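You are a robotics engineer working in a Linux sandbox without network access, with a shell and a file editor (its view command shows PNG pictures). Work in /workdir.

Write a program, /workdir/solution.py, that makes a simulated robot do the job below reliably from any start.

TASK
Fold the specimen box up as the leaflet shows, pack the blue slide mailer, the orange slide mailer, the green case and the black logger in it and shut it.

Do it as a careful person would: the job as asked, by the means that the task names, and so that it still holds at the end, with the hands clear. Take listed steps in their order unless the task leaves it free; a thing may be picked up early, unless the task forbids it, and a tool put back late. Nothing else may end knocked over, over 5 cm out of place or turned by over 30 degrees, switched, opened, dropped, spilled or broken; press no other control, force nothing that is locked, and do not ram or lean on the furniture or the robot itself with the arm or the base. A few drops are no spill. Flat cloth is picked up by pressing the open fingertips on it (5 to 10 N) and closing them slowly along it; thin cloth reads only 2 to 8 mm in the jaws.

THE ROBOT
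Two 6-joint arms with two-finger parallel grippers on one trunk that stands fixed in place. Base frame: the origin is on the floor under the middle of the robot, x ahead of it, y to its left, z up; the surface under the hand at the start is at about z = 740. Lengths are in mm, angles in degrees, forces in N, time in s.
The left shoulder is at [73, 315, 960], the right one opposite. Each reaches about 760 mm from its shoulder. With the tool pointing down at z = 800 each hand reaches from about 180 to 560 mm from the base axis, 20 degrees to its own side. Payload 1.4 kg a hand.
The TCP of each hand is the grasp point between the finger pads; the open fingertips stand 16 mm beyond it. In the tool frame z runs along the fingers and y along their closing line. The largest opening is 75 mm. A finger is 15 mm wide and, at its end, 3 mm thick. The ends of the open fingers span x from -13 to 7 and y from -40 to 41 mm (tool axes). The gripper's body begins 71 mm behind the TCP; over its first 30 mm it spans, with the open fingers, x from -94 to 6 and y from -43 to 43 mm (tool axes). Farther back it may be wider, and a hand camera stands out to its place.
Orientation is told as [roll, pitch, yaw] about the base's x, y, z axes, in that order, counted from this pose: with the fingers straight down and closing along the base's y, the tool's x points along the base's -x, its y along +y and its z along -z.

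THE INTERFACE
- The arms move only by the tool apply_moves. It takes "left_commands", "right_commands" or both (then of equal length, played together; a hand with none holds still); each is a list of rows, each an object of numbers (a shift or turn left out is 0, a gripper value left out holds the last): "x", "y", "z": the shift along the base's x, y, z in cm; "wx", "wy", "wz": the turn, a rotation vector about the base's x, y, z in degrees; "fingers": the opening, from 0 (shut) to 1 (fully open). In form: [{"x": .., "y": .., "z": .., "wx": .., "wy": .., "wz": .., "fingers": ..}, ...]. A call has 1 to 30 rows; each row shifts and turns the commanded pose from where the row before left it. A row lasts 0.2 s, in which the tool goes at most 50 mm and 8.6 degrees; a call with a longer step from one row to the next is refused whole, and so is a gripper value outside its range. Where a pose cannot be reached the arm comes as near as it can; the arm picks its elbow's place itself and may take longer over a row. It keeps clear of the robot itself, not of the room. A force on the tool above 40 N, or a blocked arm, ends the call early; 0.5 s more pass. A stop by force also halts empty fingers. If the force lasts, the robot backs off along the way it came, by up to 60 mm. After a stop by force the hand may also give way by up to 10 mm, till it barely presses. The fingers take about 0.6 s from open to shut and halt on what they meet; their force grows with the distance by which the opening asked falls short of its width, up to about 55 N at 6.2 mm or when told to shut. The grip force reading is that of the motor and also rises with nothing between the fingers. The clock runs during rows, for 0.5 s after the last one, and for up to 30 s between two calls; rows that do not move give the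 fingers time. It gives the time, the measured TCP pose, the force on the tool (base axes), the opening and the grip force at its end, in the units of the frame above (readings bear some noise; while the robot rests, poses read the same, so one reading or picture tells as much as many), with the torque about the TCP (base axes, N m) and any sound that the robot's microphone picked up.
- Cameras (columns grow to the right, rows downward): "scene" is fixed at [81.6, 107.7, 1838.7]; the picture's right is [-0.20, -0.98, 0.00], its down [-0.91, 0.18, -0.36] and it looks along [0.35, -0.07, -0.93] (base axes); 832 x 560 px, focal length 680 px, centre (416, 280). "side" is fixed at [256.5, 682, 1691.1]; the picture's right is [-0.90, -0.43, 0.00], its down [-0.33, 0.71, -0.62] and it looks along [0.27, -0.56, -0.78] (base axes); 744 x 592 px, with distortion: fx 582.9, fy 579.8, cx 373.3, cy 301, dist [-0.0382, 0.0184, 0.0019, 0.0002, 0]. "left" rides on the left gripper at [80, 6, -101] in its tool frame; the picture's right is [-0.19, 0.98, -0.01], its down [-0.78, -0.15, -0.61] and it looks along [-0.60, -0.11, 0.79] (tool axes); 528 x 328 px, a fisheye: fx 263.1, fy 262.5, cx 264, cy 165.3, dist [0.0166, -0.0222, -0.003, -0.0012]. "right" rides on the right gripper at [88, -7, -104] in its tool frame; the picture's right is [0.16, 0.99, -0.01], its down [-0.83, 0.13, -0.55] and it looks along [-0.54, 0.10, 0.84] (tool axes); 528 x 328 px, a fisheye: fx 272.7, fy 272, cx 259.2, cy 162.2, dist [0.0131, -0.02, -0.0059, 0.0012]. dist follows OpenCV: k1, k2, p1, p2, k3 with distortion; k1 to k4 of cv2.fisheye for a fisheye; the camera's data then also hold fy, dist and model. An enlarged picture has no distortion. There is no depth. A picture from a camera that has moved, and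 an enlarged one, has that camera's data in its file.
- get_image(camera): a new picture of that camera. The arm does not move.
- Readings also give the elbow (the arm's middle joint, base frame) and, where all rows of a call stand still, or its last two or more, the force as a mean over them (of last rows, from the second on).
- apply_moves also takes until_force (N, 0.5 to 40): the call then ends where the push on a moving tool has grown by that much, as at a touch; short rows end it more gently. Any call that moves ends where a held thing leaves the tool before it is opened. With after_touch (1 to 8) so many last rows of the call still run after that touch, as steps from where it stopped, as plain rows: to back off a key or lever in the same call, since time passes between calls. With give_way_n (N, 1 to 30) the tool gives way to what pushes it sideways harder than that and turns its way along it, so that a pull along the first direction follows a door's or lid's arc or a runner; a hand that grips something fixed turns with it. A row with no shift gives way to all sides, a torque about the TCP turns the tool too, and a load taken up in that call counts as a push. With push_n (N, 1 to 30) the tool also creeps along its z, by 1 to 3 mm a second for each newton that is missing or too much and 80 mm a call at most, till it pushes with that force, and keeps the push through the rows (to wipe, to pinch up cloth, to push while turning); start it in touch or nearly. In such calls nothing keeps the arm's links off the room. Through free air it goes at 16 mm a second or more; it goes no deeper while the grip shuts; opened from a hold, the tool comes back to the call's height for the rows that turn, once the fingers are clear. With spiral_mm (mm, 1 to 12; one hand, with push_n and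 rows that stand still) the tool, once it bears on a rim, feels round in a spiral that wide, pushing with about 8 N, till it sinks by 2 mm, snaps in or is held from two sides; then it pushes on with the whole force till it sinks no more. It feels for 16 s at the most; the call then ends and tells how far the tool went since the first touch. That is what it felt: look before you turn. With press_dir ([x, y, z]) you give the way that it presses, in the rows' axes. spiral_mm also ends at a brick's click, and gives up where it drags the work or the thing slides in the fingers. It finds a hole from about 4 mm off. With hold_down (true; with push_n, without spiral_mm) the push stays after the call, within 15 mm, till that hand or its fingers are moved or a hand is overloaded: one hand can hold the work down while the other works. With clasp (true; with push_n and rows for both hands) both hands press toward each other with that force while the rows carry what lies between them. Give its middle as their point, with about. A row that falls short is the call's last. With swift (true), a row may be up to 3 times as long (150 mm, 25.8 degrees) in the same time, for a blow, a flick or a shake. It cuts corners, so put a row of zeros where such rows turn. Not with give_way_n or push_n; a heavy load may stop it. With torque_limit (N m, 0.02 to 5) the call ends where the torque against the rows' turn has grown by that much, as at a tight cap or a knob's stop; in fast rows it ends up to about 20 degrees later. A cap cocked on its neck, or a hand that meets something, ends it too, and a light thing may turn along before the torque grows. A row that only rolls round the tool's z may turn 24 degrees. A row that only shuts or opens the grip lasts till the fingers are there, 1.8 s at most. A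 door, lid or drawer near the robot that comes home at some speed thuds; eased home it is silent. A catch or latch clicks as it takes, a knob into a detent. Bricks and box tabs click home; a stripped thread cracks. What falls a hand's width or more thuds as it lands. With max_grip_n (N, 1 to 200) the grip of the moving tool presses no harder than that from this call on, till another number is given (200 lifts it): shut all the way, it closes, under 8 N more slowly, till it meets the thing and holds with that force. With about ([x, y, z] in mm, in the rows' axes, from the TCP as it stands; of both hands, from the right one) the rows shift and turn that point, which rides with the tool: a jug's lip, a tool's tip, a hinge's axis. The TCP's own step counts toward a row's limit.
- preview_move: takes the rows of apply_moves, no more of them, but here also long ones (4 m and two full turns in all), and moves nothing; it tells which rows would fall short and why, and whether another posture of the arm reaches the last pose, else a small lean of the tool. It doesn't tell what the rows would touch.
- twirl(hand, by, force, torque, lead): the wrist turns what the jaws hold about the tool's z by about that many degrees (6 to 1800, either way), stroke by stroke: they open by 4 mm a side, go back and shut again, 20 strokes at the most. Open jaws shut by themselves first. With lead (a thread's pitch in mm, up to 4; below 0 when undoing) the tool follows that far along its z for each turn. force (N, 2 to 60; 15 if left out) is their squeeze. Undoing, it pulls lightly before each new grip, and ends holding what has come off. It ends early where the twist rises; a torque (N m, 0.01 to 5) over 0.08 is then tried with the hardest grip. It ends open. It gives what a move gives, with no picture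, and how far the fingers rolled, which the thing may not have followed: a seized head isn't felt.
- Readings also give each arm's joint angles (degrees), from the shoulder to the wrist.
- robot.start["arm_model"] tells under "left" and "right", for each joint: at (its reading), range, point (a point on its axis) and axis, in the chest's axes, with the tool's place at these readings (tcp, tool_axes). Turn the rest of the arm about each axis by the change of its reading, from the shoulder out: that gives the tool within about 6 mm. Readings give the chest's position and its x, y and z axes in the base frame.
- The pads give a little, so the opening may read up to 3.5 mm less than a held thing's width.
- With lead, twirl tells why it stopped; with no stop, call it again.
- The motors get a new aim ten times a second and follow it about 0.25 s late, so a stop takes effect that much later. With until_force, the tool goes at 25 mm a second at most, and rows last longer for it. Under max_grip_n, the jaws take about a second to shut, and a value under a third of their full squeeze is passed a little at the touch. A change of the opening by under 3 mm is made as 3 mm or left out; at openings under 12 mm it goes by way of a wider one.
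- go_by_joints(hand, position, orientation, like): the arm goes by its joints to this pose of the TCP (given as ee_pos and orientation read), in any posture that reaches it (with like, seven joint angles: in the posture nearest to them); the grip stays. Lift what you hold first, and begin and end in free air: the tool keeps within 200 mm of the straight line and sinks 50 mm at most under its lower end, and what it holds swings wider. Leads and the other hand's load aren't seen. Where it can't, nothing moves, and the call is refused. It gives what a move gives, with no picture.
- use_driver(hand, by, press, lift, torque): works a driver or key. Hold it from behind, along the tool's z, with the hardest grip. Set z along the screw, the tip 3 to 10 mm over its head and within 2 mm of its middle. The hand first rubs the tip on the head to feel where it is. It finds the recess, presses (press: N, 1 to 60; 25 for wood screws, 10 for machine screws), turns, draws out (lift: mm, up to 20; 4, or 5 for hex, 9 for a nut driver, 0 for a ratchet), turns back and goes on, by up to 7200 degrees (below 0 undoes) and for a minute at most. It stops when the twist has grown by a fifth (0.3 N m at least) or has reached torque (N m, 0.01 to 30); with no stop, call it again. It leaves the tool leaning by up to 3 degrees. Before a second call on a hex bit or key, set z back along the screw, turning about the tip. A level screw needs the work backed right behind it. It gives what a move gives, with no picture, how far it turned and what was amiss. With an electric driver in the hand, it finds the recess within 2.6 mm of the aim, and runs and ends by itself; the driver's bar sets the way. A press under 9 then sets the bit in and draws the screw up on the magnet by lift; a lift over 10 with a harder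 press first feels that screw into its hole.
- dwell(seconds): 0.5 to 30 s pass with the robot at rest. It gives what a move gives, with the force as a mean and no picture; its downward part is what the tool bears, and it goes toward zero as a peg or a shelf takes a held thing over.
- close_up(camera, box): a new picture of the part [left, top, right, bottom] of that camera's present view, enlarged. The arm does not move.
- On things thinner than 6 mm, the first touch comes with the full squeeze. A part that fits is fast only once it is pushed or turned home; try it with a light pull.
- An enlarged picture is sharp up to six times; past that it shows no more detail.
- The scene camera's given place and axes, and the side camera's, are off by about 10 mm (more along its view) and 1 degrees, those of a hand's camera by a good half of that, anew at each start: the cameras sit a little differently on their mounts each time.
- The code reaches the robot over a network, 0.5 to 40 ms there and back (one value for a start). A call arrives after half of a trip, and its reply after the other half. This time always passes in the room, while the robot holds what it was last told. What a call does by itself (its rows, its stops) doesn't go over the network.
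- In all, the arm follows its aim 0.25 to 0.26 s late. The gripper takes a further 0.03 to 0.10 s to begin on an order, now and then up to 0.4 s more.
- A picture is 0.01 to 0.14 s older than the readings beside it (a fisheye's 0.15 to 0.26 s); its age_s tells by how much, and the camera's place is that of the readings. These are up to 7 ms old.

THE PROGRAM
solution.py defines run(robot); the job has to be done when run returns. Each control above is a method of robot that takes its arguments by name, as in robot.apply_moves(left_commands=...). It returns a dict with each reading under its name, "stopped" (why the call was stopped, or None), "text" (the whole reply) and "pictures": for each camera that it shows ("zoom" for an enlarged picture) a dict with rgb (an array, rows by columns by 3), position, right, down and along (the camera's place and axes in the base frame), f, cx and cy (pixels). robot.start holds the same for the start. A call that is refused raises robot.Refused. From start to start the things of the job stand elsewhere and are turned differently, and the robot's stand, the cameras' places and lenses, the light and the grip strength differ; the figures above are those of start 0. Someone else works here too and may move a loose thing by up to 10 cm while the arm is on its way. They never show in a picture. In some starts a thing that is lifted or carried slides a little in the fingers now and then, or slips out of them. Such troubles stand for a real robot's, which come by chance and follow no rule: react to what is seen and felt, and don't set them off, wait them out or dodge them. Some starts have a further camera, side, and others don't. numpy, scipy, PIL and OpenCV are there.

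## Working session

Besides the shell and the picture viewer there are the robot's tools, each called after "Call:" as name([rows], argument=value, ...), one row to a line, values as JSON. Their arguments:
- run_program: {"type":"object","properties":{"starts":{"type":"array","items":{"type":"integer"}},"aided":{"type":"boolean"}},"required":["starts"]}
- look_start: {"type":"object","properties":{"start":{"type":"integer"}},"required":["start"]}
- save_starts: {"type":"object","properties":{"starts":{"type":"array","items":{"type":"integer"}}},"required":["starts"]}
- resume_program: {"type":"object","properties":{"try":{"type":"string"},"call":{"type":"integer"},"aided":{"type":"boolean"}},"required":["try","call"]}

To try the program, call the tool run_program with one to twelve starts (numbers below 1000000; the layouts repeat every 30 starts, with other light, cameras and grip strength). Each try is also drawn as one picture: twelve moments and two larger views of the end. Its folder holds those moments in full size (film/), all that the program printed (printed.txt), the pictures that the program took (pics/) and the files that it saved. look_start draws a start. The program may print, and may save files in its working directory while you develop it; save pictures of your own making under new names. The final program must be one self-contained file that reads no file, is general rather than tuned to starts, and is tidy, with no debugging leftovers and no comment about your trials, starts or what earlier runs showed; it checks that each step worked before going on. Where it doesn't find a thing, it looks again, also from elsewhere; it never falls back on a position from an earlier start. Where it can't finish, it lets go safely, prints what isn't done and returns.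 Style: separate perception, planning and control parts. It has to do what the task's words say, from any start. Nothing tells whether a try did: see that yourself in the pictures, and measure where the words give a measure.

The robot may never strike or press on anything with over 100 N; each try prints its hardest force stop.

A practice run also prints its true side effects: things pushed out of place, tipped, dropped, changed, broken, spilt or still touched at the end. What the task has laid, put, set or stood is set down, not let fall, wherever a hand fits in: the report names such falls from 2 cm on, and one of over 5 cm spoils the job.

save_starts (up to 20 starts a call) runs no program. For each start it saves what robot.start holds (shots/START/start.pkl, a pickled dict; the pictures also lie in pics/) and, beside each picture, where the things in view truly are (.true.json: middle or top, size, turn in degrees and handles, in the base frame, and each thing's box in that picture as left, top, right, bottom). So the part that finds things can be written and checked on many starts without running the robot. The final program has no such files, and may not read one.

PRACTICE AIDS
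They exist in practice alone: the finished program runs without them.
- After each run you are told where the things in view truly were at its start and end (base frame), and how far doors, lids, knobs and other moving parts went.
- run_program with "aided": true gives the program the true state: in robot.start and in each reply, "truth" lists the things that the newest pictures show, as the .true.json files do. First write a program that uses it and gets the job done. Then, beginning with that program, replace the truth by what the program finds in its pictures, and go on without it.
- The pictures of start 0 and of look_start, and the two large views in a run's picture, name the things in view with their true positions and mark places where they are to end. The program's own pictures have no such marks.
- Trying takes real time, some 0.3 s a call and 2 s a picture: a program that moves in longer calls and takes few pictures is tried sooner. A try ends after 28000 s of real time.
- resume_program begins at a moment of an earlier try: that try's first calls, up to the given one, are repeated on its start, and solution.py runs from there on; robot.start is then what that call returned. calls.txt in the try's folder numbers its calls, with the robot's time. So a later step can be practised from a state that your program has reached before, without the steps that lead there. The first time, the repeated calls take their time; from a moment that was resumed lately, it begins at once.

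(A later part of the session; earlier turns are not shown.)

```bash
cd /workdir; cat src/d2_plans.py; cat src/i_job.py
```

```text
# ======================================================================================
# Planning: looking, dragging the blank, moving the items
# ======================================================================================

# Way of the lean, lean, way of the camera, height, and how much nearer than the middle of the picture the hand is.
OUTLOOKS = [(0, 5, 0, 170, 60), (0, 15, 45, 65, 0), (0, 25, 90, 80, 0), (0, 50, 95, 150, 0), (-70, 35, 20, 70, 40),
            (-60, 30, -70, 70, 40), (0, 25, -80, 70, 0), (0, 50, -95, 150, 0), (60, 50, -50, 130, 60),
            (60, 25, -40, 65, 100), (70, 40, 0, 70, 0), (50, 25, 50, 65, 120)]
# Where each item goes in the box: u, v and the turn of its length from u.
BERTHS = {'green case': (-46, 34, 0), 'black logger': (-46, -24, 90),
          'blue slide mailer': (31, 33, 0), 'orange slide mailer': (28, -22, 0)}
WORK_X = 395                                    # how far ahead both hands reach all of the box best
Transfer = namedtuple('Transfer', 'hand pick put width opening place')
Pull = namedtuple('Pull', 'hand pick place')


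def fits(model, aim, opening, room, things=(), gap=3.0):
    """Whether an arm can stand at an aim, clear of the robot, the table and these things."""
    q, reach = model.inverse(aim)
    if reach < 5:
        return False
    posture = Posture(model.forward(q), opening)
    return (posture.gap_to_level(room.table, fingers=False) > 10 and posture.gap_to(PLATE, False) > 26
            and all(posture.gap_to(thing) > gap for thing in things))


def outlooks(model, room):
    """Widely different poses from which a hand's camera sees the flat blank."""
    target, side = room.box.point(34 * V), SIDE[model.hand]
    inward = unit((shoulder(model.hand) - target) * vec(1, 1, 0))
    for way, lean, camera, height, nearer in OUTLOOKS:
        R = tool_axes(leaning(-W, rot(-side * way * W) @ inward, lean), rot(-side * camera * W) @ inward)
        sight = R @ vec(-0.57, 0, 0.82)
        for shift in sorted(range(-175, 101, 25), key=abs):
            x, y, _ = target + (nearer + shift) * inward - min(height / max(-sight[2], 0.1), 130) * sight
            aim = Aim.of(vec(min(x, 470), y, room.table + height), R)
            if fits(model, aim.shifted(-30 * W), FULL_OPENING, room) and fits(model, aim, FULL_OPENING, room, room.blocks.values(), 30):
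                yield aim
                break


def working_pose(room):
    """Where the box is folded: across the robot's front, with the lid to the side that it is nearer to."""
    side = np.sign(room.box.R[1, 1]) or 1.0
    home = Box(np.diag([1.0, side, 1.0]), vec(WORK_X, 0, room.table + CARD))
    short = vec(25, 38, 25) - room.inside_edge(home.point(np.outer((-165, 0, 200), V)))
    return home.moved(max(0, *short) * U)


def lifting_pose(room, home):
    """Where the blank's near edge is lifted: clearly past the table's edge, or with room for a finger on the table."""
    inside = room.inside_edge(home.point(NEAR_EDGE))
    return home.moved((min(-12 - inside, 0) if inside < 8 else max(24 - inside, 0)) * U)


def on_the_way(box, shift, turn, count=4):
    return [box.moved(k * shift, k * turn * W) for k in np.linspace(0, 1, count + 1)]


def drag_strokes(room, box, goal):
    """Shifts and turns that bring the blank nearer to a pose, keeping it on the table and off the leaflet; the best first."""
    def margins(state):
        leaflet = room.blocks.get('leaflet')
        gap = np.inf if leaflet is None else min(leaflet.distances(state.all_corners()).min(), state.distances(leaflet.skin()).min())
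        return np.minimum(vec(gap, room.inside_edge(state.point(55 * V))), (12, 28))

    def left(stroke):
        return np.hypot(np.linalg.norm(shift - stroke[0]), 4 * (turn - stroke[1]))

    shift, turn = box.way_to(goal)
    stride = shift * min(1, 110 / (np.linalg.norm(shift) + 1e-9))
    strokes = [(stride * (x, y, 0) + aside * U, t * np.clip(turn, -28, 28))
               for x in (1, 0.5, 0) for y in (1, 0) for t in (1, 0.5, 0) for aside in (0, -30, 30)]
    safe = [stroke for stroke in sorted(strokes, key=left) if left(stroke) < left((0, 0)) - 3
            and all((margins(state) > margins(box) - 2).all() for state in on_the_way(box, *stroke, 2)[1:])]
    return safe + strokes[:1]


def drag_spots(room, models, states):
    """For each hand, a flat point at which it can press on the blank all along these states; None if there are none."""
    spots = [vec(u, v, CARD) for u in (-60, 10, 70, 115) for v in (-160, -110, -40, 40, 110, 200, 260) if u < 90 or abs(v) < 120]
    options = {}
    for hand, model in models.items():
        paths = ((spot, [touching(hand, state.point(spot)) for state in states[::len(states) - 1]]) for spot in spots)
        options[hand] = [(spot, [Posture(model.forward(model.inverse(aim)[0]), 0) for aim in path]) for spot, path in paths
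                         if all(room.inside_edge(aim.point()) > 22 and aim.R[2, 2] < -cos(38)
                                and fits(model, aim, 0, room, room.blocks.values(), 8) for aim in path)]

    def awkwardness(pair):
        a, b = pair[0][0], pair[1][0]
        return abs(np.linalg.norm(a - b) - 310) + 0.5 * np.linalg.norm((a + b) / 2 - 45 * V) + 0.2 * (abs(a[0]) + abs(b[0]))

    for pair in sorted(((a, b) for a in options['left'] for b in options['right']), key=awkwardness):
        if all(a.gap_to_arm(b) > 35 for a, b in zip(pair[0][1], pair[1][1])):
            return {hand: spot for hand, (spot, _) in zip(HANDS, pair)}
    return None


def swept_space(room, home):
    """All that the blank and the hands take up of the table on the way to the working pose and at work."""
    box, swept = room.box, [Block(home.point(vec(0, 50, 0)), vec(165, 280, 20), home.R)]
    for _ in range(8):
        swept += on_the_way(box, *drag_strokes(room, box, home)[0])[1:]
        box, (shift, turn) = swept[-1], swept[-1].way_to(home)
        if np.linalg.norm(shift) < 10 and abs(turn) < 3:
            break
    return swept + on_the_way(home, 0 * U, 24 * home.R[1, 1])


def parking_places(room, name, swept, bare):
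    """Poses for an item on the bare table, out of the way and in easy reach; the nearest first."""
    item = room.blocks[name]
    points = bare + item.half[2] * W
    outward = (points - np.where(points[:, 1:2] > 0, shoulder('left'), shoulder('right'))) * vec(1, 1, 0)
    reach = np.linalg.norm(outward, axis=1)
    clear = np.min([thing.distances(points) - 78 for thing in swept] + [room.inside_edge(points) - 60, 600 - reach]
                   + [block.distances(points) - 65 for other, block in room.blocks.items() if other != name], axis=0)
    cost = np.linalg.norm(points - item.middle, axis=1) + 3 * np.maximum(np.abs(reach - 400) - 70, 0)
    return [Block(points[k], item.half, rot((heading(outward[k]) + turn) * W))
            for k in np.argsort(np.where(clear > 0, cost, np.inf))[:min(90, (clear > 0).sum()):3] for turn in (0, 90)]


def clear_of_walls(box, item):
    """How far an item in the box is from where the wings and the flap come down, and from the back."""
    u, v, _ = box.local(item.skin()).T
    return vec(81 - np.abs(u).max(), v.min() + 60, 73 - v.max())


def own_berth(box, name, half):
    u, v, turn = BERTHS[name]
    return Block(box.point(vec(u, v, CARD + half[2])), half, rot((heading(box.way(U)) + turn) * W))


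def berths(room, name):
    """Poses for an item in the box, clear of the walls, of what is in it and of what is still to come; its own berth first."""
    def cost(place):
        gaps = vec(*clear_of_walls(box, place), *(place.gap(block) for other, block in room.blocks.items() if other != name))
        return (np.linalg.norm(place.middle - own.middle) + 40 * abs(place.R[:, 0] @ own.R[:, 1]) + 15 * np.maximum(4 - gaps, 0).sum()
                + 8 * sum(max(-place.gap(block), 0) for block in to_come))

    box, names = room.box, list(BERTHS)
    own = own_berth(box, name, room.blocks[name].half)
    to_come = [own_berth(box, other, ITEM_SIZES[other] / 2) for other in names[names.index(name) + 1:]]
    middles = own.middle + box.way(grid((120, 6), (90, 6), (0, 1)))
    middles = middles[(np.abs(box.local(middles))[:, :2] < (60, 50)).all(1)]
    return sorted((Block(middle, own.half, rot(turn * W) @ own.R) for middle in middles for turn in (0, 90)), key=cost)[:40]


def item_grips(item):
    """Aims that have an item between the pads, with its width there; the most upright first."""
    for lean in (0, 12, -12, 22, -22, 30, 37, -30):
        for length, width in ((0, 1), (1, 0)):
            for way in (item.R[:, length], -item.R[:, length]):
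                if 2 * item.half[width] < FULL_OPENING - 13:
                    aim = Aim.of(item.middle + 3 * W, tool_axes(leaning(-W, way, lean), way), vec(-3, 0, 9))
                    lowest = min(aim.point(TIP + x * U)[2] for x in (-6, 6))
                    yield aim.shifted((item.middle[2] - item.half[2] + 3.5 - lowest) * W), 2 * item.half[width]


def hands_near(item):
    return sorted(HANDS, key=lambda hand: np.linalg.norm(item.middle - shoulder(hand)))


def plan_transfer(room, models, name, places):
    """A hand and a grip that take an item to the first of these places that they can; None if there are none."""
    def can(hand, aim, opening, gap):
        return (fits(models[hand], aim, opening, room, things, gap) and fits(models[hand], aim.shifted(4 * W), opening, room, [room.box], 2)
                and fits(models[hand], aim.shifted(75 * W), opening, room, things + [room.box]))

    item, things = room.blocks[name], [block for other, block in room.blocks.items() if other != name]
    picks = []
    for aim, width in item_grips(item):
        for hand in hands_near(item):
            openings = (min(width + spare, FULL_OPENING) for spare in (28, 18, 10))
            picks += [(hand, aim, width, opening) for opening in openings if can(hand, aim, opening, 3)][:1]
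    for place in places:
        for hand, aim, width, opening in picks:
            for R in (place.R @ item.R.T, place.R @ rot(180 * W) @ item.R.T):
                put = aim._replace(p=place.middle + R @ (aim.p - item.middle), R=R @ aim.R)
                if can(hand, put, width + 8, 0):
                    return Transfer(hand, aim, put, width, opening, place)
    return None


def plan_pull(room, models, name):
    """A hand, and its fingertips' way, to drag an item to where it can be gripped; None if there is none."""
    item, things = room.blocks[name], [room.box] + [block for other, block in room.blocks.items() if other != name]
    hand = hands_near(item)[0]
    inward = (vec(max(440, room.edge[0][0] + 110), 340 * SIDE[hand], 0) - item.middle) * vec(1, 1, 0)
    most = np.clip(np.linalg.norm(inward) - 60, 60, 200)
    pulls = sorted(((share * most, turn) for share in (1, 0.7, 0.45, 0.25) for (turn,) in grid((75, 15))), key=lambda p: -p[0] * cos(p[1]))
    for length, turn in pulls:
        states = [item._replace(middle=item.middle + k * rot(turn * W) @ unit(inward)) for k in np.r_[0, steps(0, length, 15)]]
        points = [state.middle + item.half[2] * W for state in states]
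        gaps = np.array([[thing.distances(state.skin()).min() for thing in things] + [room.inside_edge(state.skin()).min()] for state in states])
        if (gaps > np.minimum(gaps[0] - 2, 16)).all() and all(fits(models[hand], touching(hand, p), 0, room, things) for p in points):
            return Pull(hand, touching(hand, points[0]), states[-1])
    return None


def adapted(plan, old, new):
    """The plan for an item that is found a little off its expected pose; None if it is far off."""
    shift, turn = old.way_to(new)
    if np.linalg.norm(shift) > 10 or abs(turn) > 10:
        return None
    R = rot(turn * W) if isinstance(plan, Transfer) else np.eye(3)
    return plan._replace(pick=plan.pick._replace(p=new.middle + R @ (plan.pick.p - old.middle), R=R @ plan.pick.R))
# ======================================================================================
# The job: its steps in their order
# ======================================================================================

Step = namedtuple('Step', 'what act is_done creases tries', defaults=((), 4))


class Job:
    def __init__(self, robot):
        self.arms, self.room = Arms(robot), Room()
        self.eyes = Eyes(self.arms, self.room)
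        self.hands = Hands(self.eyes)
        self.packer, self.folder = Packer(self.hands), None

    def get_ready(self):
        """Finds the things, and learns from the flat blank how far the arms and the cameras are misread."""
        hands, eyes = self.hands, self.eyes
        self.arms.resync()
        hands.park(*sorted(HANDS, key=lambda hand: -SIDE[hand] * self.arms.aim(hand).p[1]), wide=True)
        for _ in range(4):
            if eyes.find_blank():
                eyes.survey()
                if self.calibrate():
                    break
        else:
            raise Trouble('the cameras do not find the flat box')
        eyes.survey()
        self.folder = Folder(hands)
        for name in ITEM_SIZES:
            if name not in self.room.blocks:
                self.packer.find(name)

    def calibrate(self):
        """Tells whether it has worked: each hand saw the blank from several sides, and the blank lay still."""
        hands, eyes, sightings = self.hands, self.eyes, []
        for hand in HANDS:
            before = len(sightings)
            for aim in list(outlooks(self.arms.arm[hand].model, self.room)):
                with suppress(Trouble):
                    hands.travel(hand, aim, FULL_OPENING)
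                    self.arms.wait(0.5)
                    sighting = eyes.sight_blank(hand, *((10.5, 25) if len(sightings) < before + 3 else (3, 10)))
                    if sighting:
                        sightings = eyes.calibrate(sightings + [sighting])
            hands.park(hand, wide=True)
            if len(sightings) < before + 3:
                return False
        box = self.room.box
        eyes.see()
        shift, turn = box.way_to(self.room.box)
        return np.linalg.norm(shift) < 3 and abs(turn) < 1

    def place_blank(self):
        self.eyes.find_items(ITEM_SIZES, self.eyes.look('scene'))
        if self.packer.in_the_way(swept := swept_space(self.room, self.folder.start)):
            self.packer.clear_the_way(swept)
            self.hands.park(*HANDS)
        else:
            self.folder.drag()

    def blank_is_placed(self):
        return self.folder.is_placed() and not self.packer.in_the_way(swept_space(self.room, self.folder.start))

    def pack(self, name):
        """If the lid is in the way to an item, the tray is slid forward."""
        try:
            self.packer.pack(name)
        except OutOfReach:
            self.folder.set_tray(110 if self.folder.tray_is_set() else 0)

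    def steps(self):
        def folding(what, act, *names, also=(), tries=4):
            return Step(what, act, partial(folder.is_folded, *names), (*names, *also), tries)

        folder = self.folder
        ears = {end: (f'near {end} ear', f'far {end} ear') for end in ('front', 'back')}
        yield Step('bring the blank into reach', self.place_blank, self.blank_is_placed, tries=14)
        yield folding('fold up the side walls', folder.fold_sides, 'near side', 'far side', also=ears['front'] + ears['back'], tries=9)
        for end, names in ears.items():
            yield folding(f'fold in the {end} ears', partial(folder.fold_ears, *names), *names)
        yield Step('roll and lock the front wall', folder.fold_front, lambda: folder.tabs_are_home, branch('front'))
        yield folding('raise the back wall and the lid', folder.raise_back, 'back')
        for name in ('near wing', 'far wing'):
            yield folding(f'fold in the {name}', partial(folder.crease_wing, name), name)
        yield Step('set the tray ready for packing', folder.set_tray, folder.tray_is_set)
        for name in BERTHS:
            yield Step(f'pack the {name}', partial(self.pack, name), partial(self.packer.is_packed, name), tries=10)
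        yield folding('fold in the flap', folder.crease_flap, 'lid', 'flap', also=['back'])
        yield Step('shut the lid', folder.shut, folder.is_shut)

    def achieve(self, step):
        """Works at a step till the pictures show that it is done."""
        for _ in range(step.tries):
            if step.is_done():
                return
            before = self.room.box
            try:
                step.act()
                self.eyes.see(*step.creases)
            except Trouble as trouble:
                print(f'Trying to {step.what}: {trouble}.')
                self.eyes.note('trouble')
                self.hands.let_go()
                self.eyes.see(*step.creases, or_else=[before])
        if not step.is_done():
            raise Trouble('several tries did not work')


def run(robot):
    job, left = Job(robot), []
    try:
        job.get_ready()
        left = list(job.steps())
        while left:
            job.achieve(left[0])
            del left[0]
        print('The box is folded, packed and shut.')
    except Trouble as trouble:
        print(f'Stopped: {trouble}. Not done: ' + ('; '.join(step.what for step in left) or 'the whole job') + '.')
    job.hands.let_go()
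```

```bash
cd /workdir; sed -n 330,506p src/g_folding.py
```

```text
        self.eyes.note('levered', self.room.box.point(-60 * V), 110)

    def raise_back(self):
        """Stands the tray on its back wall, which the table holds flat, and sets it down again with the lid raised."""
        hands, hand = self.hands, self.lid
        hands.pinch(hand, Grip('front', FRONT_GRIP.point + 20 * U, leaning(V, -U, 15), -U), opening=45, standoff=45)
        self.centre()
        flat, grip = self.room.box, hands.grips[hand]

        def standing(angle, force):
            box = flat.moved(U * angle / 4).tipped('back', angle)
            aim = grip.on(box)
            return aim.pushing(-force * W, (box.point(125 * V, 'back') - aim.p) @ aim.R)

        rest = springs_back_to(90, 20)
        self.arms.move({hand: [standing(a, 0.12 * a) for a in steps(0, 88, 6)]})
        self.room.box = flat.tipped('back', 88)
        self.eyes.note('standing', flat.point(100 * V), 200)
        self.arms.wait(20)
        self.tries['back'] += 1
        self.arms.move({hand: [standing(a, np.interp(a, (rest, 88), (0, 10))) for a in steps(88, 0, 6)]})
        self.room.box = flat.folded({'back': rest - LID_SAG})
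        hands.release(hand, 45, 55)
        hands.park(hand)

    def hold_front_wall(self):
        if self.front not in self.hands.grips:
            self.hands.park(self.lid)
            self.hands.pinch(self.front, FRONT_GRIP, opening=42, standoff=40)

    def crease_wing(self, name):
        """The holding hand turns the tray so that the other can follow the wing all the way."""
        hands = self.hands
        self.hold_front_wall()
        self.centre(*{'near wing': (8, WORK_X + 55), 'far wing': (24, WORK_X)}[name])
        self.eyes.see()
        hands.pinch(self.lid, wing_grip(name), self.room.box.folded({name: 50}), standoff=42)
        back, most = self.angle('back'), 161 if self.tries[name] else 156
        hands.fold({'back': 42, name: most})
        self.eyes.note('wing', self.room.box.point(150 * V + 80 * W))
        self.arms.wait(30)
        hands.fold({'back': back, name: springs_back_to(most, 30)})
        self.tries[name] += 1
        hands.release(self.lid, 30, 50)
        hands.park(self.lid)

    def set_tray(self, forward=0.0):
        """Leaves the tray square to the robot, with all of it on the table."""
        self.hold_front_wall()
        place = self.home.moved(-forward * self.home.way(V))
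        self.hands.slide(place.moved(max(0, 98 - self.room.inside_edge(place.t)) * U))
        self.hands.release(self.front, 35, 40)
        self.hands.park(self.front)

    def tray_is_set(self):
        shift, turn = self.room.box.way_to(self.home)
        return not self.hands.grips and self.room.inside_edge(self.room.box.t) > 80 and abs(shift[1]) < 30 and abs(turn) < 8

    def crease_flap(self):
        """With the flap between the fingers, gives the lid's crease and the flap's their first bend."""
        hands = self.hands
        self.hold_front_wall()
        self.centre(-15, WORK_X + 20)
        self.eyes.see()
        hands.pinch(self.lid, FLAP_GRIP, opening=60, standoff=40)
        for lid in (20, 45, 60, 75, 90):
            hands.fold(buckled(lid))
            self.arms.settle(self.lid, most=20, tolerance=5)
        self.eyes.note(f'lid {self.arms.arm[self.lid].extra.round()}', self.room.box.point(150 * V + 80 * W))
        self.arms.wait(10)
        for lid in (75, 60):
            hands.fold(buckled(lid))
            self.arms.settle(self.lid, most=20, tolerance=5)
        self.arms.relax(self.lid)
        lid = springs_back_to(90, 10)
        hands.fold({'back': 45, 'lid': lid})
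        hands.fold({'back': 23, 'lid': lid - 10, 'flap': 20})
        hands.fold({'flap': 94})
        self.eyes.note('flap', self.room.box.point(150 * V + 80 * W))
        hands.fold({'back': 29, 'lid': lid - 2, 'flap': springs_back_to(94)})
        self.tries.update(('lid', 'flap'))
        hands.release(self.lid, 30, 60)
        hands.park(self.lid)
        self.set_tray()

    def lower_lid(self):
        """One hand stops the tray; the other pushes the back wall up with one finger and the lid over with the other."""
        hands, arms, hand = self.hands, self.arms, self.lid
        hands.park(*HANDS)
        self.eyes.see('back', 'lid', 'flap')
        box = self.room.box
        steady = box.aim(vec(0, -85, 42), leaning(-W, -V, 50), -U)
        hands.approach(self.front, steady.backed(40), 0)
        arms.move({self.front: [steady]}, speed=50)
        back, lid = box.angles['back'], box.angles['lid']
        start, opening = behind_lid(box, 12, 0)
        hands.travel(hand, start.backed(70), opening)
        arms.move({hand: [start.backed(10)]}, speed=70)
        stages = np.array([(back, lid, 12, 0), (89, lid, 12, 4), (89, lid + 4, 62, 4), (89, 66, 62, 2)])
        for a, b in zip(stages, stages[1:]):
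            states = a + (b - a) * steps(0, 1, 0.2)[:, None]
            moves = [behind_lid(box.folded({'back': back, 'lid': lid}), *rest) for back, lid, *rest in states]
            arms.move({hand: [aim for aim, _ in moves], self.front: [steady.pushing(-V * aim.force) for aim, _ in moves]},
                      {hand: [opening for _, opening in moves]}, speed=40)
            arms.squeeze(self.front, box.way(V), 0.4, 8)
            self.room.box = box.folded({'back': b[0], 'lid': b[1]})
            self.eyes.note(f'lowering {arms.arm[hand].extra.round(1)}', box.point(80 * W))
        arms.relax(*HANDS)
        arms.move({hand: [behind_lid(box.folded({'back': 87, 'lid': 68}), 62, 0.5, 3.5)[0]], self.front: [steady]})
        arms.move({self.front: [steady.shifted(box.way(vec(0, -50, 10)))]})

    def tuck_flap(self):
        """A finger pushes the flap's edge in and dips behind the front wall, where it guides the flap like a shoehorn."""
        hands, arms, hand = self.hands, self.arms, self.front
        self.eyes.see('back', 'lid', 'flap')
        box = self.room.box
        edge = box.local(box.point(328 * V, 'flap'))
        R = tool_axes(box.way(leaning(-W, -V, 14)), box.way(-U))
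        inner_tip = TIP + np.sign(R[:, 1] @ box.way(V)) * 12 * V

        def guide(v, height, push=0.0):
            return Aim.of(box.point(vec(0, v, height)), R, inner_tip, push * box.way(V))

        def both(aim, lid):
            behind, opening = behind_lid(box.folded({'back': 87, 'lid': lid}), 62, aim.force @ box.way(V) + 0.5, 3.5)
            arms.move({hand: [aim], self.lid: [behind]}, {self.lid: [opening]}, speed=30)

        low = edge[2] - 18
        hands.travel(hand, guide(edge[1] - 35, low), 24)
        both(guide(edge[1] - 2, low), 68)
        both(guide(-82, (low + 60) / 2 - 5, 2.5), 68)
        arms.squeeze(hand, box.way(V), 0.2, 9, 3)
        self.eyes.note(f'pushing {arms.arm[hand].extra.round(1)}', box.point(60 * W))
        both(guide(-67, 60, 3), 69)
        slid = arms.squeeze(hand, box.way(V), 0.25, 9)
        self.eyes.note(f'flap in {arms.arm[hand].extra.round(1)}', box.point(60 * W))
        both(guide(-67, 40, 3), 76)
        self.eyes.note('dipped', box.point(60 * W))
        arms.relax(*HANDS)
        self.room.box = box = box.moved(slid * box.way(V)).folded({'back': 86, 'lid': 77, 'flap': 100})
        both(guide(-71, 40), 76)
        arms.move({self.lid: [arms.aim(self.lid).backed(60).shifted(30 * W)]})
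        self.eyes.note('alone', box.point(60 * W))
        hands.travel(self.lid, on_lid(box, 77).shifted(40 * W), 0)
        arms.move({self.lid: [on_lid(box, 77), on_lid(box, 88, 4)]}, speed=30)
        arms.insist(self.lid, -W, 5, 13)
        self.room.box = box.folded(LID_STATES['nearly shut'])
        self.eyes.note('pressed', box.point(60 * W))
        arms.move({hand: [guide(-70, 40, 2).shifted(-30 * R[:, 2]), guide(-90, 100)]}, speed=30)
        arms.insist(hand, W, 8, 10)
        self.eyes.note('free', box.point(60 * W))

    def shut(self):
        """Does what is still missing of shutting the lid, lets it go, and looks from the front whether it stays down."""
        hands, arms = self.hands, self.arms
        if self.angle('back') + self.angle('lid') < 165:
            if not self.tray_is_set():
                self.set_tray()
            self.lower_lid()
            self.tuck_flap()
        else:
            hands.approach(self.lid, on_lid(self.room.box, 77).shifted(40 * W), 0)
        box = self.room.box.folded(LID_STATES['shut'])
        arms.move({self.lid: [on_lid(box, 95, 6)]}, speed=30)
        arms.insist(self.lid, -W, 8)
        self.room.box = box
        self.eyes.note('home', box.point(60 * W))
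        hands.travel(self.front, box.aim(vec(20, -170, 50), leaning(-W, -V, 50), -U), FULL_OPENING)
        arms.wait(20)
        hands.lift_off(self.lid, height=70)
        hands.park(self.lid)
        arms.wait(10)
        self.eyes.see(or_else=[box.folded(angles) for state, angles in LID_STATES.items() if state != 'shut'])

    def is_shut(self):
        """The lid stays down by itself only if it and its wings are between the walls, and the flap bears on the front wall from inside."""
        return self.angle('back') + self.angle('lid') > 172
```

```bash
cd /workdir; cat src/e_control.py; cat src/f2_hands.py
```

```text
# ======================================================================================
# Control
# ======================================================================================

FRICTION_LAG = vec(0.35, 0.3, 0.35, 0.35, 0.4, 0.3)     # how far each joint trails its command
COMMAND_LOW = JOINT_LOW + vec(0, 0, ELBOW_CRANK + 6, 0, 0, 0)    # the elbow is never sent straight
ROW_SHIFT, ROW_TURN, ROWS_PER_CALL = 45.0, 8.0, 30
Command = namedtuple('Command', 'p R opening')


class Arm:
    """Turns true aims into commands for one soft, slightly misread arm."""

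    def __init__(self, hand, reply):
        self.hand, self.model = hand, Kinematics(hand)
        self.opening, self.load = reply[hand + '_grip_width'], np.zeros((0, 3))
        self.rebase(reply)

    def rebase(self, reply):
        """Takes the place where the arm stands as its aim."""
        self.sent = read_pose(reply, self.hand)
        self.lead, self.extra = np.zeros(6), np.zeros(3)
        self.q = self.joints(reply)
        self.aim = self.model.aim(self.q)

    def remodel(self, model):
        self.model, self.aim = model, model.aim(self.q)

    def joints(self, reply):
        return inverse(self.hand, *read_pose(reply, self.hand))[0]

    def command(self, aim):
        """The commanded pose and opening that bring the tool to an aim."""
        q, room = self.model.inverse(aim)
        if room < 0:
            raise Trouble(f'the {self.hand} hand cannot reach {aim.point().round()}')
        self.lead = np.clip(self.lead + 1.5 * (q - self.q), -FRICTION_LAG, FRICTION_LAG)
        self.q, self.aim, chain = q, aim, self.model.forward(q)
        bend = load_deflection(chain, aim) + load_deflection(chain, aim.pushing(self.extra))
        return Command(*forward(self.hand, np.clip(q + bend + self.lead, COMMAND_LOW, JOINT_HIGH))[:2], self.opening)

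    def posture(self, q=None, opening=None):
        return Posture(self.model.forward(self.q if q is None else q), self.opening if opening is None else opening, self.load)


class Arms:
    """Moves both arms along aims and keeps the newest readings."""

    def __init__(self, robot):
        self.robot, self.reply = robot, robot.start
        self.arm = {hand: Arm(hand, self.reply) for hand in HANDS}
        self.clicks = 0                         # how many have been heard so far

    def call(self, control, **arguments):
        try:
            reply = getattr(self.robot, control)(**arguments)
        except self.robot.Refused as refusal:
            raise Trouble(f'{control} was refused: {refusal}') from refusal
        if 'left_ee_pos' in reply:
            self.reply = reply
        self.clicks += sum(line.count('click') for line in reply['text'].splitlines() if line.startswith('heard'))
        return reply

    def aim(self, hand):
        return self.arm[hand].aim

    def where(self, hand):
        """Where the tool truly is."""
        return self.arm[hand].model.aim(self.arm[hand].joints(self.reply))

    def models(self):
        return {hand: arm.model for hand, arm in self.arm.items()}

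    def postures(self):
        return [arm.posture(arm.joints(self.reply), self.width(hand)) for hand, arm in self.arm.items()]

    def width(self, hand):
        return self.reply[hand + '_grip_width']

    def force(self, hand):
        return np.array(self.reply[hand + '_contact_force'], float)

    def wait(self, seconds):
        while seconds > 0:
            self.call('dwell', seconds=float(np.clip(seconds, 0.5, 30)))
            seconds -= 30

    def grip(self, hand, opening, rest=4, **options):
        self.move({hand: []}, {hand: opening}, rest=rest, **options)

    def insist(self, hand, way, most, tolerance=2.0):
        """Pushes harder along a direction, by `most` at the most, till the fingertips are at their aim."""
        aim, extra = self.aim(hand), 0.0
        for _ in range(6):
            short = (aim.point() - self.where(hand).point()) @ way
            if short < tolerance or extra >= most:
                break
            extra = min(extra + 0.5 + 0.3 * short, most)
            self.move({hand: [aim.pushing(aim.force + extra * way)]})
        return extra

    def settle(self, *hands, most=8.0, tolerance=2.0):
        """Finds the extra force that brings the fingertips to their aim. It stays on till `relax`."""
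        for _ in range(4):
            misses = {hand: self.aim(hand).point() - self.where(hand).point() for hand in hands}
            if max(map(np.linalg.norm, misses.values())) < tolerance:
                break
            for hand, miss in misses.items():
                arm = self.arm[hand]
                arm.extra = arm.extra + np.linalg.solve(compliance(arm.model.forward(arm.q)), miss)
                arm.extra *= min(1, most / np.linalg.norm(arm.extra))
            self.move({hand: [self.aim(hand)] for hand in hands})

    def squeeze(self, hand, way, stiffness, most, tolerance=1.5):
        """Like `settle` for two hands that press against each other, this one along a direction; only their distance counts.

        Returns how far what lies between them has slid that way.
        """
        other = HANDS[hand == 'left']
        for last in 6 * [False] + [True]:
            ahead, slid = ((self.where(h).point() - self.aim(h).point()) @ way for h in (hand, other))
            if last or abs(slid - ahead) < tolerance:
                return slid
            push = np.clip(self.arm[hand].extra @ way + np.clip(stiffness * (slid - ahead), -2.5, 2.5), -most, most)
            self.arm[hand].extra, self.arm[other].extra = push * way, -push * way
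            self.move({h: [self.aim(h)] for h in HANDS})

    def relax(self, *hands):
        for hand in hands:
            self.arm[hand].extra = np.zeros(3)

    def resync(self, hands=HANDS):
        """Makes the read pose the commanded one, which is not known exactly after a stop."""
        for hand in hands:
            reply = self.reply
            self.arm[hand].sent = read_pose(reply, hand)
            with suppress(Trouble):
                self.call('go_by_joints', hand=hand, position=list(reply[hand + '_ee_pos']),
                          orientation=list(reply[hand + '_orientation']), like=list(reply[hand + '_joint angles']))

    def move(self, paths, openings=None, speed=100.0, turning=35.0, rest=1, **options):
        """Plays lists of aims, the hands' k-th aims together. An opening is a number, or a list with one per aim.

        Card that slides off a finger is no reason to stop; a load that leaves the fingers is.
        """
        before = {hand: dict(vars(self.arm[hand])) for hand in paths}
        try:
            plan = self._plan(paths, openings or {}, speed, turning)
        except Trouble:
            for hand, state in before.items():
                vars(self.arm[hand]).update(state)
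            raise
        still = plan[-1] if plan else {hand: Command(*self.arm[hand].sent, self.arm[hand].opening) for hand in paths}
        self._play(plan + [still] * rest, any(len(self.arm[hand].load) for hand in paths), options)

    def _plan(self, paths, openings, speed, turning):
        plan, widths = [], {}
        for hand, width in openings.items():
            if np.ndim(width):
                widths[hand] = list(width)
            else:
                self.arm[hand].opening = width
        for k in range(max(len(path) for path in paths.values())):
            legs = {hand: (self.aim(hand), path[k] if k < len(path) else self.aim(hand)) for hand, path in paths.items()}
            ramps = {hand: (self.arm[hand].opening, w[min(k, len(w) - 1)]) for hand, w in widths.items()}
            count = max(self._rows_needed(a, b, speed, turning) for a, b in legs.values())
            for part in np.arange(1, count + 1) / count:
                for hand, (a, b) in ramps.items():
                    self.arm[hand].opening = a + (b - a) * part
                plan.append(self._commands({hand: a.blend(b, part) for hand, (a, b) in legs.items()}))
        return plan

    def _commands(self, aims):
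        return {hand: self.arm[hand].command(aim) for hand, aim in aims.items()}

    @staticmethod
    def _rows_needed(a, b, speed, turning):
        seconds = max(np.linalg.norm(b.point() - a.point()) / speed, np.linalg.norm(turn_of(b.R @ a.R.T)) / turning,
                      np.linalg.norm(b.force - a.force) / 15)
        return max(1, int(np.ceil(seconds / 0.2 - 0.1)))

    def _short_rows(self, plan):
        """The plan with steps put in wherever one is too long for a row."""
        short, last = [], {hand: self.arm[hand].sent for hand in plan[0]}
        for commands in plan:
            legs = {hand: (c.p - last[hand][0], turn_of(c.R @ last[hand][1].T)) for hand, c in commands.items()}
            count = int(max(max(np.linalg.norm(shift) / ROW_SHIFT, np.linalg.norm(turn) / ROW_TURN)
                            for shift, turn in legs.values())) + 1
            for part in np.arange(1, count + 1) / count:
                short.append({hand: Command(last[hand][0] + part * shift, rot(part * turn) @ last[hand][1], commands[hand].opening)
                              for hand, (shift, turn) in legs.items()})
            last = commands
        return short

    def _row(self, hand, command):
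        p, R = self.arm[hand].sent
        self.arm[hand].sent = command[:2]
        values = (*(command.p - p) / 10, *turn_of(command.R @ R.T), np.clip(command.opening / FULL_OPENING, 0, 1))
        return dict(zip(('x', 'y', 'z', 'wx', 'wy', 'wz', 'fingers'), map(float, values)))

    def _play(self, plan, laden, options):
        while plan:
            plan = self._short_rows(plan)
            part, hands = plan[:ROWS_PER_CALL], list(plan[0])
            rows = {hand + '_commands': [self._row(hand, commands[hand]) for commands in part] for hand in hands}
            reply = self.call('apply_moves', **rows, **options)
            stop = reply['stopped'] or ''
            if 'held thing left' in stop and not laden:
                idle = {hand: Command(*arm.sent, arm.opening) for hand, arm in self.arm.items()}
                row = re.search(r'row (\d+)', stop)
                done = min(int(row.group(1)) if row else len(part), len(plan) - 1)
                plan = [{**idle, **commands} for commands in plan[done:]]
                self.resync()
            elif stop or 'out of reach' in reply['text']:
                for hand in HANDS if stop else hands:
                    self.arm[hand].rebase(reply)
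                    self.resync([hand])
                raise Trouble('a move ended early: ' + (stop or 'out of reach'))
            else:
                plan = plan[ROWS_PER_CALL:]
class Hands:
    """The basic acts of the two hands on the box."""

    def __init__(self, eyes):
        self.arms, self.room, self.eyes = eyes.arms, eyes.room, eyes
        self.grips = {}                         # hand: its grip on the box

    def travel(self, hand, aim, opening=None):
        """Through free air to an aim."""
        arm, other = self.arms.arm[hand], self.arms.arm[HANDS[hand == 'left']].posture()
        opening = arm.opening if opening is None else opening
        goal, reach = arm.model.inverse(aim)
        if np.abs(goal - arm.q).max() < 0.05 and opening == arm.opening:
            return
        path = free_path(arm.model, arm.q, goal, lambda q: self.room.gaps(arm.posture(q, max(opening, arm.opening)), other)) if reach >= 0 else None
        if path is None:
            raise Trouble(f'the {hand} hand has no way to {aim.point().round()}')
        self.arms.relax(hand)
        self.arms.move({hand: [arm.model.aim(q) for q in path]}, {hand: opening}, speed=140 if len(arm.load) else 220, turning=45)

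    def approach(self, hand, aim, opening):
        """Like `travel`, to an aim near the box, which may have been moved meanwhile if no hand holds it."""
        self.travel(hand, aim, opening)
        if not self.grips:
            self.eyes.check_box()

    def park(self, *hands, wide=False):
        for hand in hands:
            if hand in self.grips:
                self.release(hand)
            self.travel(hand, parked(hand, wide), FULL_OPENING)

    def let_go(self):
        """Takes all force off, opens the fingers and withdraws both hands."""
        arms = self.arms
        for hand in HANDS:
            arms.relax(hand)
            opening = min(max(arms.arm[hand].opening, arms.width(hand) + 24), FULL_OPENING)
            for act in (lambda: arms.move({hand: [arms.where(hand)]}, speed=50),
                        lambda: arms.grip(hand, opening if arms.width(hand) > 1 else 0, max_grip_n=200)):
                with suppress(Trouble):
                    act()
            arms.arm[hand].load = np.zeros((0, 3))
        self.grips.clear()
        for hand in HANDS:
            with suppress(Trouble):
                if arms.arm[hand].posture().gap_to(self.room.box) < 15:
                    arms.move({hand: [arms.aim(hand).backed(40)]}, speed=60)
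        for hand in 2 * HANDS:
            with suppress(Trouble):
                self.park(hand)

    def press(self, hand, aim, force):
        """Sets the shut fingertips down and presses."""
        self.approach(hand, aim.shifted(45 * W), 0)
        self.arms.move({hand: [aim.shifted(6 * W), aim.pushing(-force * W)]}, speed=60)

    def lift_off(self, *hands, height=50):
        self.arms.relax(*hands)
        eased = {hand: self.arms.aim(hand).pushing(0 * W) for hand in hands}
        self.arms.move({hand: [aim, aim.shifted(height * W)] for hand, aim in eased.items()})

    def pinch(self, hand, grip, folded=None, opening=FULL_OPENING, standoff=50):
        """Takes a panel between the fingers. With `folded`, shutting them also brings the box to that state."""
        box = self.room.box
        folded = box if folded is None else folded
        aim = grip.on(folded)
        across, panel = aim.R[:, 1], PANELS[grip.panel]
        outward = PANELS[panel.parent].out if grip.panel.endswith(' ear') else panel.out
        edge = grip.point + ((panel.outline @ outward[:2]).max() - grip.point @ outward) * outward
        swing = box.point(edge, grip.panel) - folded.point(edge, grip.panel)
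        room = max(opening / 2 - 11, 0)
        around = aim.shifted(swing - np.clip(swing @ across, -room, room) * across)
        self.approach(hand, around.backed(standoff), opening)
        self.arms.move({hand: [around]}, speed=70)
        self.arms.move({hand: [around.blend(aim, k) for k in steps(0, 1, 0.2)]}, {hand: opening * steps(1, 0, 0.2)}, rest=4)
        if self.arms.width(hand) < 0.8:
            raise Trouble(f'the {hand} hand missed the {grip.panel}')
        dragged = (self.arms.where(hand).point() - aim.point()) @ folded.frame(grip.panel)[0]
        self.grips[hand], self.room.box = grip._replace(point=grip.point + dragged * vec(1, 1, 0)), folded

    def carry(self, boxes, **pace):
        """Brings the box through these states with the hands that hold it."""
        self.arms.move({hand: [grip.on(box) for box in boxes] for hand, grip in self.grips.items()}, **pace)
        self.room.box = boxes[-1]
        if min(map(self.arms.width, self.grips)) < 0.5:
            raise Trouble('the card slipped out of the fingers')

    def slide(self, pose):
        """Slides the held box over the table."""
        self.carry(on_the_way(self.room.box, *self.room.box.way_to(pose), 5)[1:], speed=70)

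    def fold(self, angles):
        """Turns creases to these angles by a pinched panel."""
        box = self.room.box
        turns = {name: angle - box.angles[name] for name, angle in angles.items()}
        parts = steps(0, 1, 6 / max(6, *map(abs, turns.values())))
        self.carry([box.folded({name: box.angles[name] + k * turn for name, turn in turns.items()}) for k in parts])

    def crease(self, name, angle, seconds):
        """Holds a pinched panel folded too far, so that it keeps the fold, and eases it back."""
        self.fold({name: angle})
        self.arms.wait(seconds)
        self.fold({name: springs_back_to(angle, seconds)})

    def release(self, hand, opening=30, standoff=55):
        del self.grips[hand]
        self.arms.grip(hand, opening, rest=3)
        self.arms.move({hand: [self.arms.aim(hand).backed(standoff)]})
```

```bash
cd /workdir; grep -n "pack the green" runs/064_start1035/out.txt | head; awk '/pack the green/{f=1} f{print} /fold in the flap/{exit}' runs/064_start1035/out.txt | cut -c1-220 | head -90
```

```text
67:== 9 pack the green case: call 434 (1049s real)
== 9 pack the green case: call 434 (1049s real)
[442|947s|p150] gripped: back=37 fw=92 nw=92 |r e[0 4 -1] F[1 0 1] g38
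[447|957s|p151] set down: |r e[-4 -2 -3] F[0 0 1] g38
[451|962s|p152] items: near green:none
[452|962s|p153] items: near green:none
[453|962s|p154] items: green:none
[459|970s|p158] see: 1885/0.56 v3 flap=0!-10
== 10 pack the black logger: call 459 (1085s real)
[466|982s|p161] gripped: |l e[-2 -3 0] F[0 0 0] g33
[471|991s|p162] set down: |l e[-5 -3 13] F[0 1 5] g33
[478|997s|p166] see: 1256/0.60 v3
== 11 pack the blue slide mailer: call 478 (1109s real)
[481|1002s|p168] items: near blue :[8 -5] 0 size[84 27 18]
[485|1008s|p169] gripped: |l e[-4 -4 -1] F[-1 0 0] g28
[490|1019s|p170] set down: |l e[-7 1 -2] F[1 0 1] g28
[497|1024s|p174] see: 1217/0.63 v3
== 12 pack the orange slide mailer: call 497 (1139s real)
[504|1037s|p177] gripped: |l e[-3 -2 0] F[0 0 0] g28
[509|1047s|p178] set down: |l e[-4 -1 -1] F[0 0 -1] g28
[516|1052s|p182] see: 1358/0.63 v3
== 13 fold in the flap: call 516 (1164s real)
```

```bash
cd /workdir; cat src/f1_eyes.py | sed -n 85,170p; cat dev/m; ls runs/064_start1035/pics | sed -n 148,184p | tr '\n' ' '
```

```text
        self.scene, room.box, room.table = self.scene.nudged(turn, shift, middle), room.box.moved(shift, turn), room.table + shift[2]
        return [s._replace(found=s.found.nudged(turn, shift, middle)) for s in sightings]

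    def top_view(self, view, near):
        """All the table, in colours relative to its own near a point."""
        colour = self.table_colour(view, near)
        if colour is None:
            raise Trouble('the table is not seen')
        return TopView(view, colour, vec(520, 80, self.room.table), (420, 740), 2.0)

    def add_bare_places(self, top):
        seen = top.points[::8, ::8][cv2.blur(top.bare, (55, 55))[::8, ::8] > 0.93]
        self.bare = np.unique(np.vstack([self.bare, seen]), axis=0)

    def survey(self):
        """Finds the table's edge, the leaflet, the items and the free places anew."""
        room, view = self.room, self.look('scene')
        top = self.top_view(view, room.box.t + 100 * U)
        room.edge, self.bare = find_table_edge(top, room.box), np.zeros((0, 3))
        self.add_bare_places(top)
        leaflet = find_leaflet(top, room.box)
        if leaflet:
            room.blocks['leaflet'] = leaflet
        self.find_items(ITEM_SIZES, view)

    def find_items(self, names, view, near=None):
        """Looks for items on all the table, or near a point of their floor, and in the tray. Returns the names of those found."""
        def on_table(points):
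            leaflet = room.blocks.get('leaflet')
            return (room.inside_edge(points) > -5) & (leaflet is None or leaflet.distances(points) > 5)

        room, found = self.room, []
        around, half = (vec(500, 60, room.table), (340, 680)) if near is None else (near, (30, 30))
        table = self.table_colour(view, room.box.t + 100 * U if near is None else near)
        for name in names:
            item = None if table is None else find_item(view, table, name, around, half, on_table if near is None else None)
            item = item or self.find_in_tray(name, view)
            if item:
                room.blocks[name] = item
                found.append(name)
        return found

    def find_in_tray(self, name, view):
        """An item's pose in the finished tray, or None. The match is rough, so an expected pose that agrees with it is kept."""
        rough, match = spot_in_tray(view, name, self.room.box) if self.locked else (None, 0)
        if match < 0.28:
            return None
        expected = self.room.blocks.get(name, rough)
        shift, turn = expected.way_to(rough)
        return expected if np.linalg.norm(shift) < 6 and abs(turn) < 14 else rough

    def check_item(self, name, cameras):
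        """Whether one of these cameras sees an item about where it is thought to be."""
        item = self.room.blocks[name]
        return any(self.find_items([name], self.look(camera, item.skin(), 55), item.middle - item.half[2] * W) for camera in cameras)

    def see(self, *worked, or_else=()):
        """Finds the box's pose and folds anew, near the expected state or one of some others.

        The creases that were just worked may be far from where they are expected.
        """
        room = self.room
        doubts = {name: 15 if name in worked else 3 for name in PANEL_NAMES[1:]
                  if name not in self.locked and (name in worked or room.box.angles[name])}
        guesses = [box.folded(self.locked).laid_on(room.table) for box in (room.box, *or_else)]
        for _ in range(2):
            corners = np.vstack([box.all_corners() for box in guesses])
            cameras = ['scene'] + [hand for hand in HANDS if self.whole_view(hand).sees(corners).mean() > 0.25]
            views = [self.look(camera, corners) for camera in cameras]
            fit = max((track(box, views, doubts) for box in guesses), key=merit)
            self.note('see', views, doubts, fit)
            if agreement(fit)[1] > 0.42:
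                room.box = fit.box.laid_on(room.table).folded({name: 0 for name in PANELS if abs(fit.box.angles[name]) < 6})
                return
            view = self.look('scene', corners, 130)
            guesses = [search_pose(box, [view], 130, 45, 7)[0] for box in guesses]
        raise Trouble('the box is not seen as expected')

    def check_box(self):
        """Makes sure that the box is still where it was last seen."""
        box = self.room.box
        fit = track(box, [self.look('scene', box.all_corners())], {})
        (count, share), (shift, turn) = agreement(fit), box.way_to(fit.box)
        self.note('check', count, share, fit)
        if count > 80 and (share < 0.35 or np.linalg.norm(shift) > 10 or abs(turn) > 5):
            raise Trouble('the box has moved')
#!/bin/bash
# m run_prefix cols width n1 n2 ... : montage of the n-th pictures of a run (as counted by the harness)
d=$(ls -d /workdir/runs/$1 /workdir/runs/$1_* 2>/dev/null | head -1); c=$2; w=$3; shift 3; all=($(ls -v $d/pics/*.png | grep -v /000_)); f=""
if [ $# -eq 0 ]; then f=${all[@]}; else for n in "$@"; do f="$f ${all[$((n-1))]}"; done; fi
rm -f /workdir/pics/m.png; python3 /workdir/dev/mont.py /workdir/pics/m.png $c $w $f
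246_zoom.png 248_zoom.json 248_zoom.png 255_zoom.json 255_zoom.png 260_zoom.json 260_zoom.png 264_zoom.json 264_zoom.png 265_zoom.json 265_zoom.png 266_zoom.json 266_zoom.png 268_zoom.json 268_zoom.png 270_zoom.json 270_zoom.png 271_zoom.json 271_zoom.png 272_right.json 272_right.png 274_zoom.json 274_zoom.png 285_zoom.json 285_zoom.png 286_zoom.json 286_zoom.png 287_left.json 287_left.png 288_right.json 288_right.png 290_zoom.json 290_zoom.png 300_zoom.json 300_zoom.png 304_zoom.json 304_zoom.png 
```

```bash
cd /workdir; cat src/b2_table.py | sed -n 50,148p
```

```text
    size, colour = ITEM_SIZES[name], top.coloured_like(name)
    span = np.arange(-int(66 / top.cell), int(66 / top.cell) + 1) * top.cell

    def mean(values, mask):
        return cv2.filter2D(values, -1, (mask / mask.sum()).astype(np.float32), borderType=cv2.BORDER_CONSTANT)

    def best_at(yaw):
        along, across = span[:, None] * cos(yaw) + span * sin(yaw), span * cos(yaw) - span[:, None] * sin(yaw)
        beyond = np.maximum(np.abs(along) - size[0] / 2, np.abs(across) - size[1] / 2)
        label = (np.abs(along) < 0.34 * size[0]) & (np.abs(across) < 0.36 * size[1])
        match = where * (mean(colour - others, (beyond < 0) & ~label) * (0.5 + mean(inside, label))
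                         - 1.5 * mean(colour, np.abs(beyond - 19) < 4))
        return Block(top.points.reshape(-1, 3)[match.argmax()] - size[2] / 2 * W, size / 2, rot(yaw * W)), match.max()

    inside = np.maximum(top.white, 0.2 * colour)
    others = sum(top.coloured_like(other) for other in ITEM_SIZES if other != name and 'black' not in other)
    return max(map(best_at, range(0, 180, 15)), key=lambda found: found[1])


def outline_item(view, table, name, near):
    """The cuboid whose outline is that of the item's colour near a point of its top; None if it is not seen whole."""
    size, top = ITEM_SIZES[name], TopView(view, table, near, (75, 75), 0.75)
    around, brightest = np.linalg.norm(top.points - near, axis=-1) < 30, top.tone.max(-1)
    colour = brightest < 0.62 * np.percentile(brightest[around], 4) if 'black' in name else top.coloured_like(name) > 0.4
    _, whites, stats, _ = cv2.connectedComponentsWithStats((top.white > 0.3).astype(np.uint8))
    thing = colour | (whites > 0) & (stats[whites, cv2.CC_STAT_AREA] * top.cell ** 2 < size[0] * size[1])
    patches = cv2.connectedComponents(cv2.dilate(thing.astype(np.uint8), np.ones((5, 5))))[1] * thing
    patch = patches == 1 + np.bincount(patches[around], minlength=2)[1:].argmax()
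    if patch.sum() < 200 or not top.seen[cv2.dilate(patch.astype(np.uint8), np.ones((5, 5))) > 0].all():
        return None
    points, ray = top.points[patch], near - view.t
    foot = size[2] * ray / ray[2] * vec(1, 1, 0)        # where the item's foot appears, from its top
    options = []
    for yaw in range(0, 90, 2):
        R = rot(yaw * W)
        low, high = np.percentile(points @ R, (0.5, 99.5), axis=0) - (np.minimum(foot @ R, 0), np.maximum(foot @ R, 0))
        length, width = (high - low)[:2]
        options.append((length * width + np.abs(foot @ R) @ (width, length, 0), yaw, length, width, R @ (low + high) / 2))
    _, yaw, length, width, middle = min(options)
    if width > length:
        yaw, length, width = yaw + 90, width, length
    if not (-15 < length - size[0] < 12 and size[2] - 5 < width < size[1] + 10):
        return None
    return Block(middle - size[2] / 2 * W, vec(max(length, size[0]), width, size[2]) / 2, rot(yaw * W))


def find_item(view, table, name, around, half, allowed=None):
    """Looks for an item that lies within a rectangle round a point of its floor; None if it is not found."""
    top = TopView(view, table, around + ITEM_SIZES[name][2] * W, np.add(half, 66), 2.5)
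    shade = cv2.medianBlur((255 * ramp(top.tone.mean(-1), 0, -0.3)).astype(np.uint8), 41) * (0.3 / 255)
    top.set_tone(top.tone + shade[..., None])
    where = top.seen if allowed is None else allowed(top.points)
    for _ in range(3):
        rough, match = spot_item(top, name, where)
        item = outline_item(view, table, name, rough.middle + rough.half[2] * W) if match > 0.3 else None
        if item or match <= 0.3:
            return item
        where = where & (rough.distances(top.points) > 15)
    return None


def spot_in_tray(view, name, box):
    """Like `spot_item` in the tray, where the light is uneven and the items may touch."""
    top = TopView(view, 0, box.point((CARD + ITEM_SIZES[name][2]) * W), (160, 160), 2.0)
    floor = (np.abs(box.local(top.points)[..., :2]) < (76, 64)).all(-1) & top.seen
    if floor.sum() < 1000:
        return None, 0.0
    tone = top.tone - cv2.morphologyEx(top.tone.mean(-1), cv2.MORPH_CLOSE, np.ones((11, 11)))[..., None]
    top.set_tone(tone - np.median(tone[floor], axis=0) + TRAY_SHADE)
    return spot_item(top, name, floor)


def find_table_edge(top, box):
    """A point on the table's near edge, and the level direction from it onto the table."""
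    usable = top.seen & (box.distances(top.points) > 8)
    tone = cv2.blur(top.tone, (5, 3))
    change = np.roll(tone, -3, 0) - np.roll(tone, 3, 0)
    step = ramp(np.abs(change).max(-1) + 2 * np.ptp(change, axis=-1), 0.05, 0.3) * np.roll(usable, 3, 0) * np.roll(usable, -3, 0)
    step *= np.roll(top.bare, -5, 0) * ramp(np.ptp(np.roll(tone, -5, 0), axis=-1), 0.15, 0.03)
    lines, ys = grid((150, 3), (15, 0.5)) + (290, 0), np.arange(-500, 700, 10.0)
    xs = lines[:, :1] - np.tan(np.radians(lines[:, 1:])) * ys
    x, turn = lines[top.at(step, np.stack(np.broadcast_arrays(xs, ys, 0.0), -1)).sum(1).argmax()]
    return vec(x, 0, top.points[0, 0, 2]), rot(turn * W) @ U


def find_leaflet(top, box):
    """The space behind the leaflet's foot, a straight border between the table and a bright face; None if there is none."""
    face = ramp(cv2.dilate(top.tone.mean(-1), np.ones((3, 3))), 0.15, 0.35) * top.seen * (box.distances(top.points) > 5)
    step = (np.roll(face, -3, 0) + np.roll(face, -12, 0)) * np.roll(1 - face, 3, 0) * np.roll(1 - face, 12, 0) * top.seen / 2
    step = cv2.dilate(step.astype(np.float32), np.ones((3, 1)))
    middles = top.points[::2, ::5][top.points[::2, ::5, 0] > 480]
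    best, most = None, 0.3
    for (turn,) in grid((36, 1.5)):
        R = rot(turn * W)
        match = top.at(step, middles[:, None] + np.linspace(-1, 1, 22)[:, None] * (LEAFLET_HALF[1] - 8) * R[:, 1]).mean(1)
        if match.max() > most:
            foot, R = middles[match > match.max() - 0.02].mean(0), R @ rot(LEAFLET_LEAN * V)
            best, most = Block(foot + R @ (LEAFLET_HALF * (1, 0, 1)), LEAFLET_HALF, R), match.max()
    return best
```

```bash
cd /workdir; dev/m 064_start1035 3 480 151 152 153 162 163 164 170 178 179
```

```text
(no output)
```

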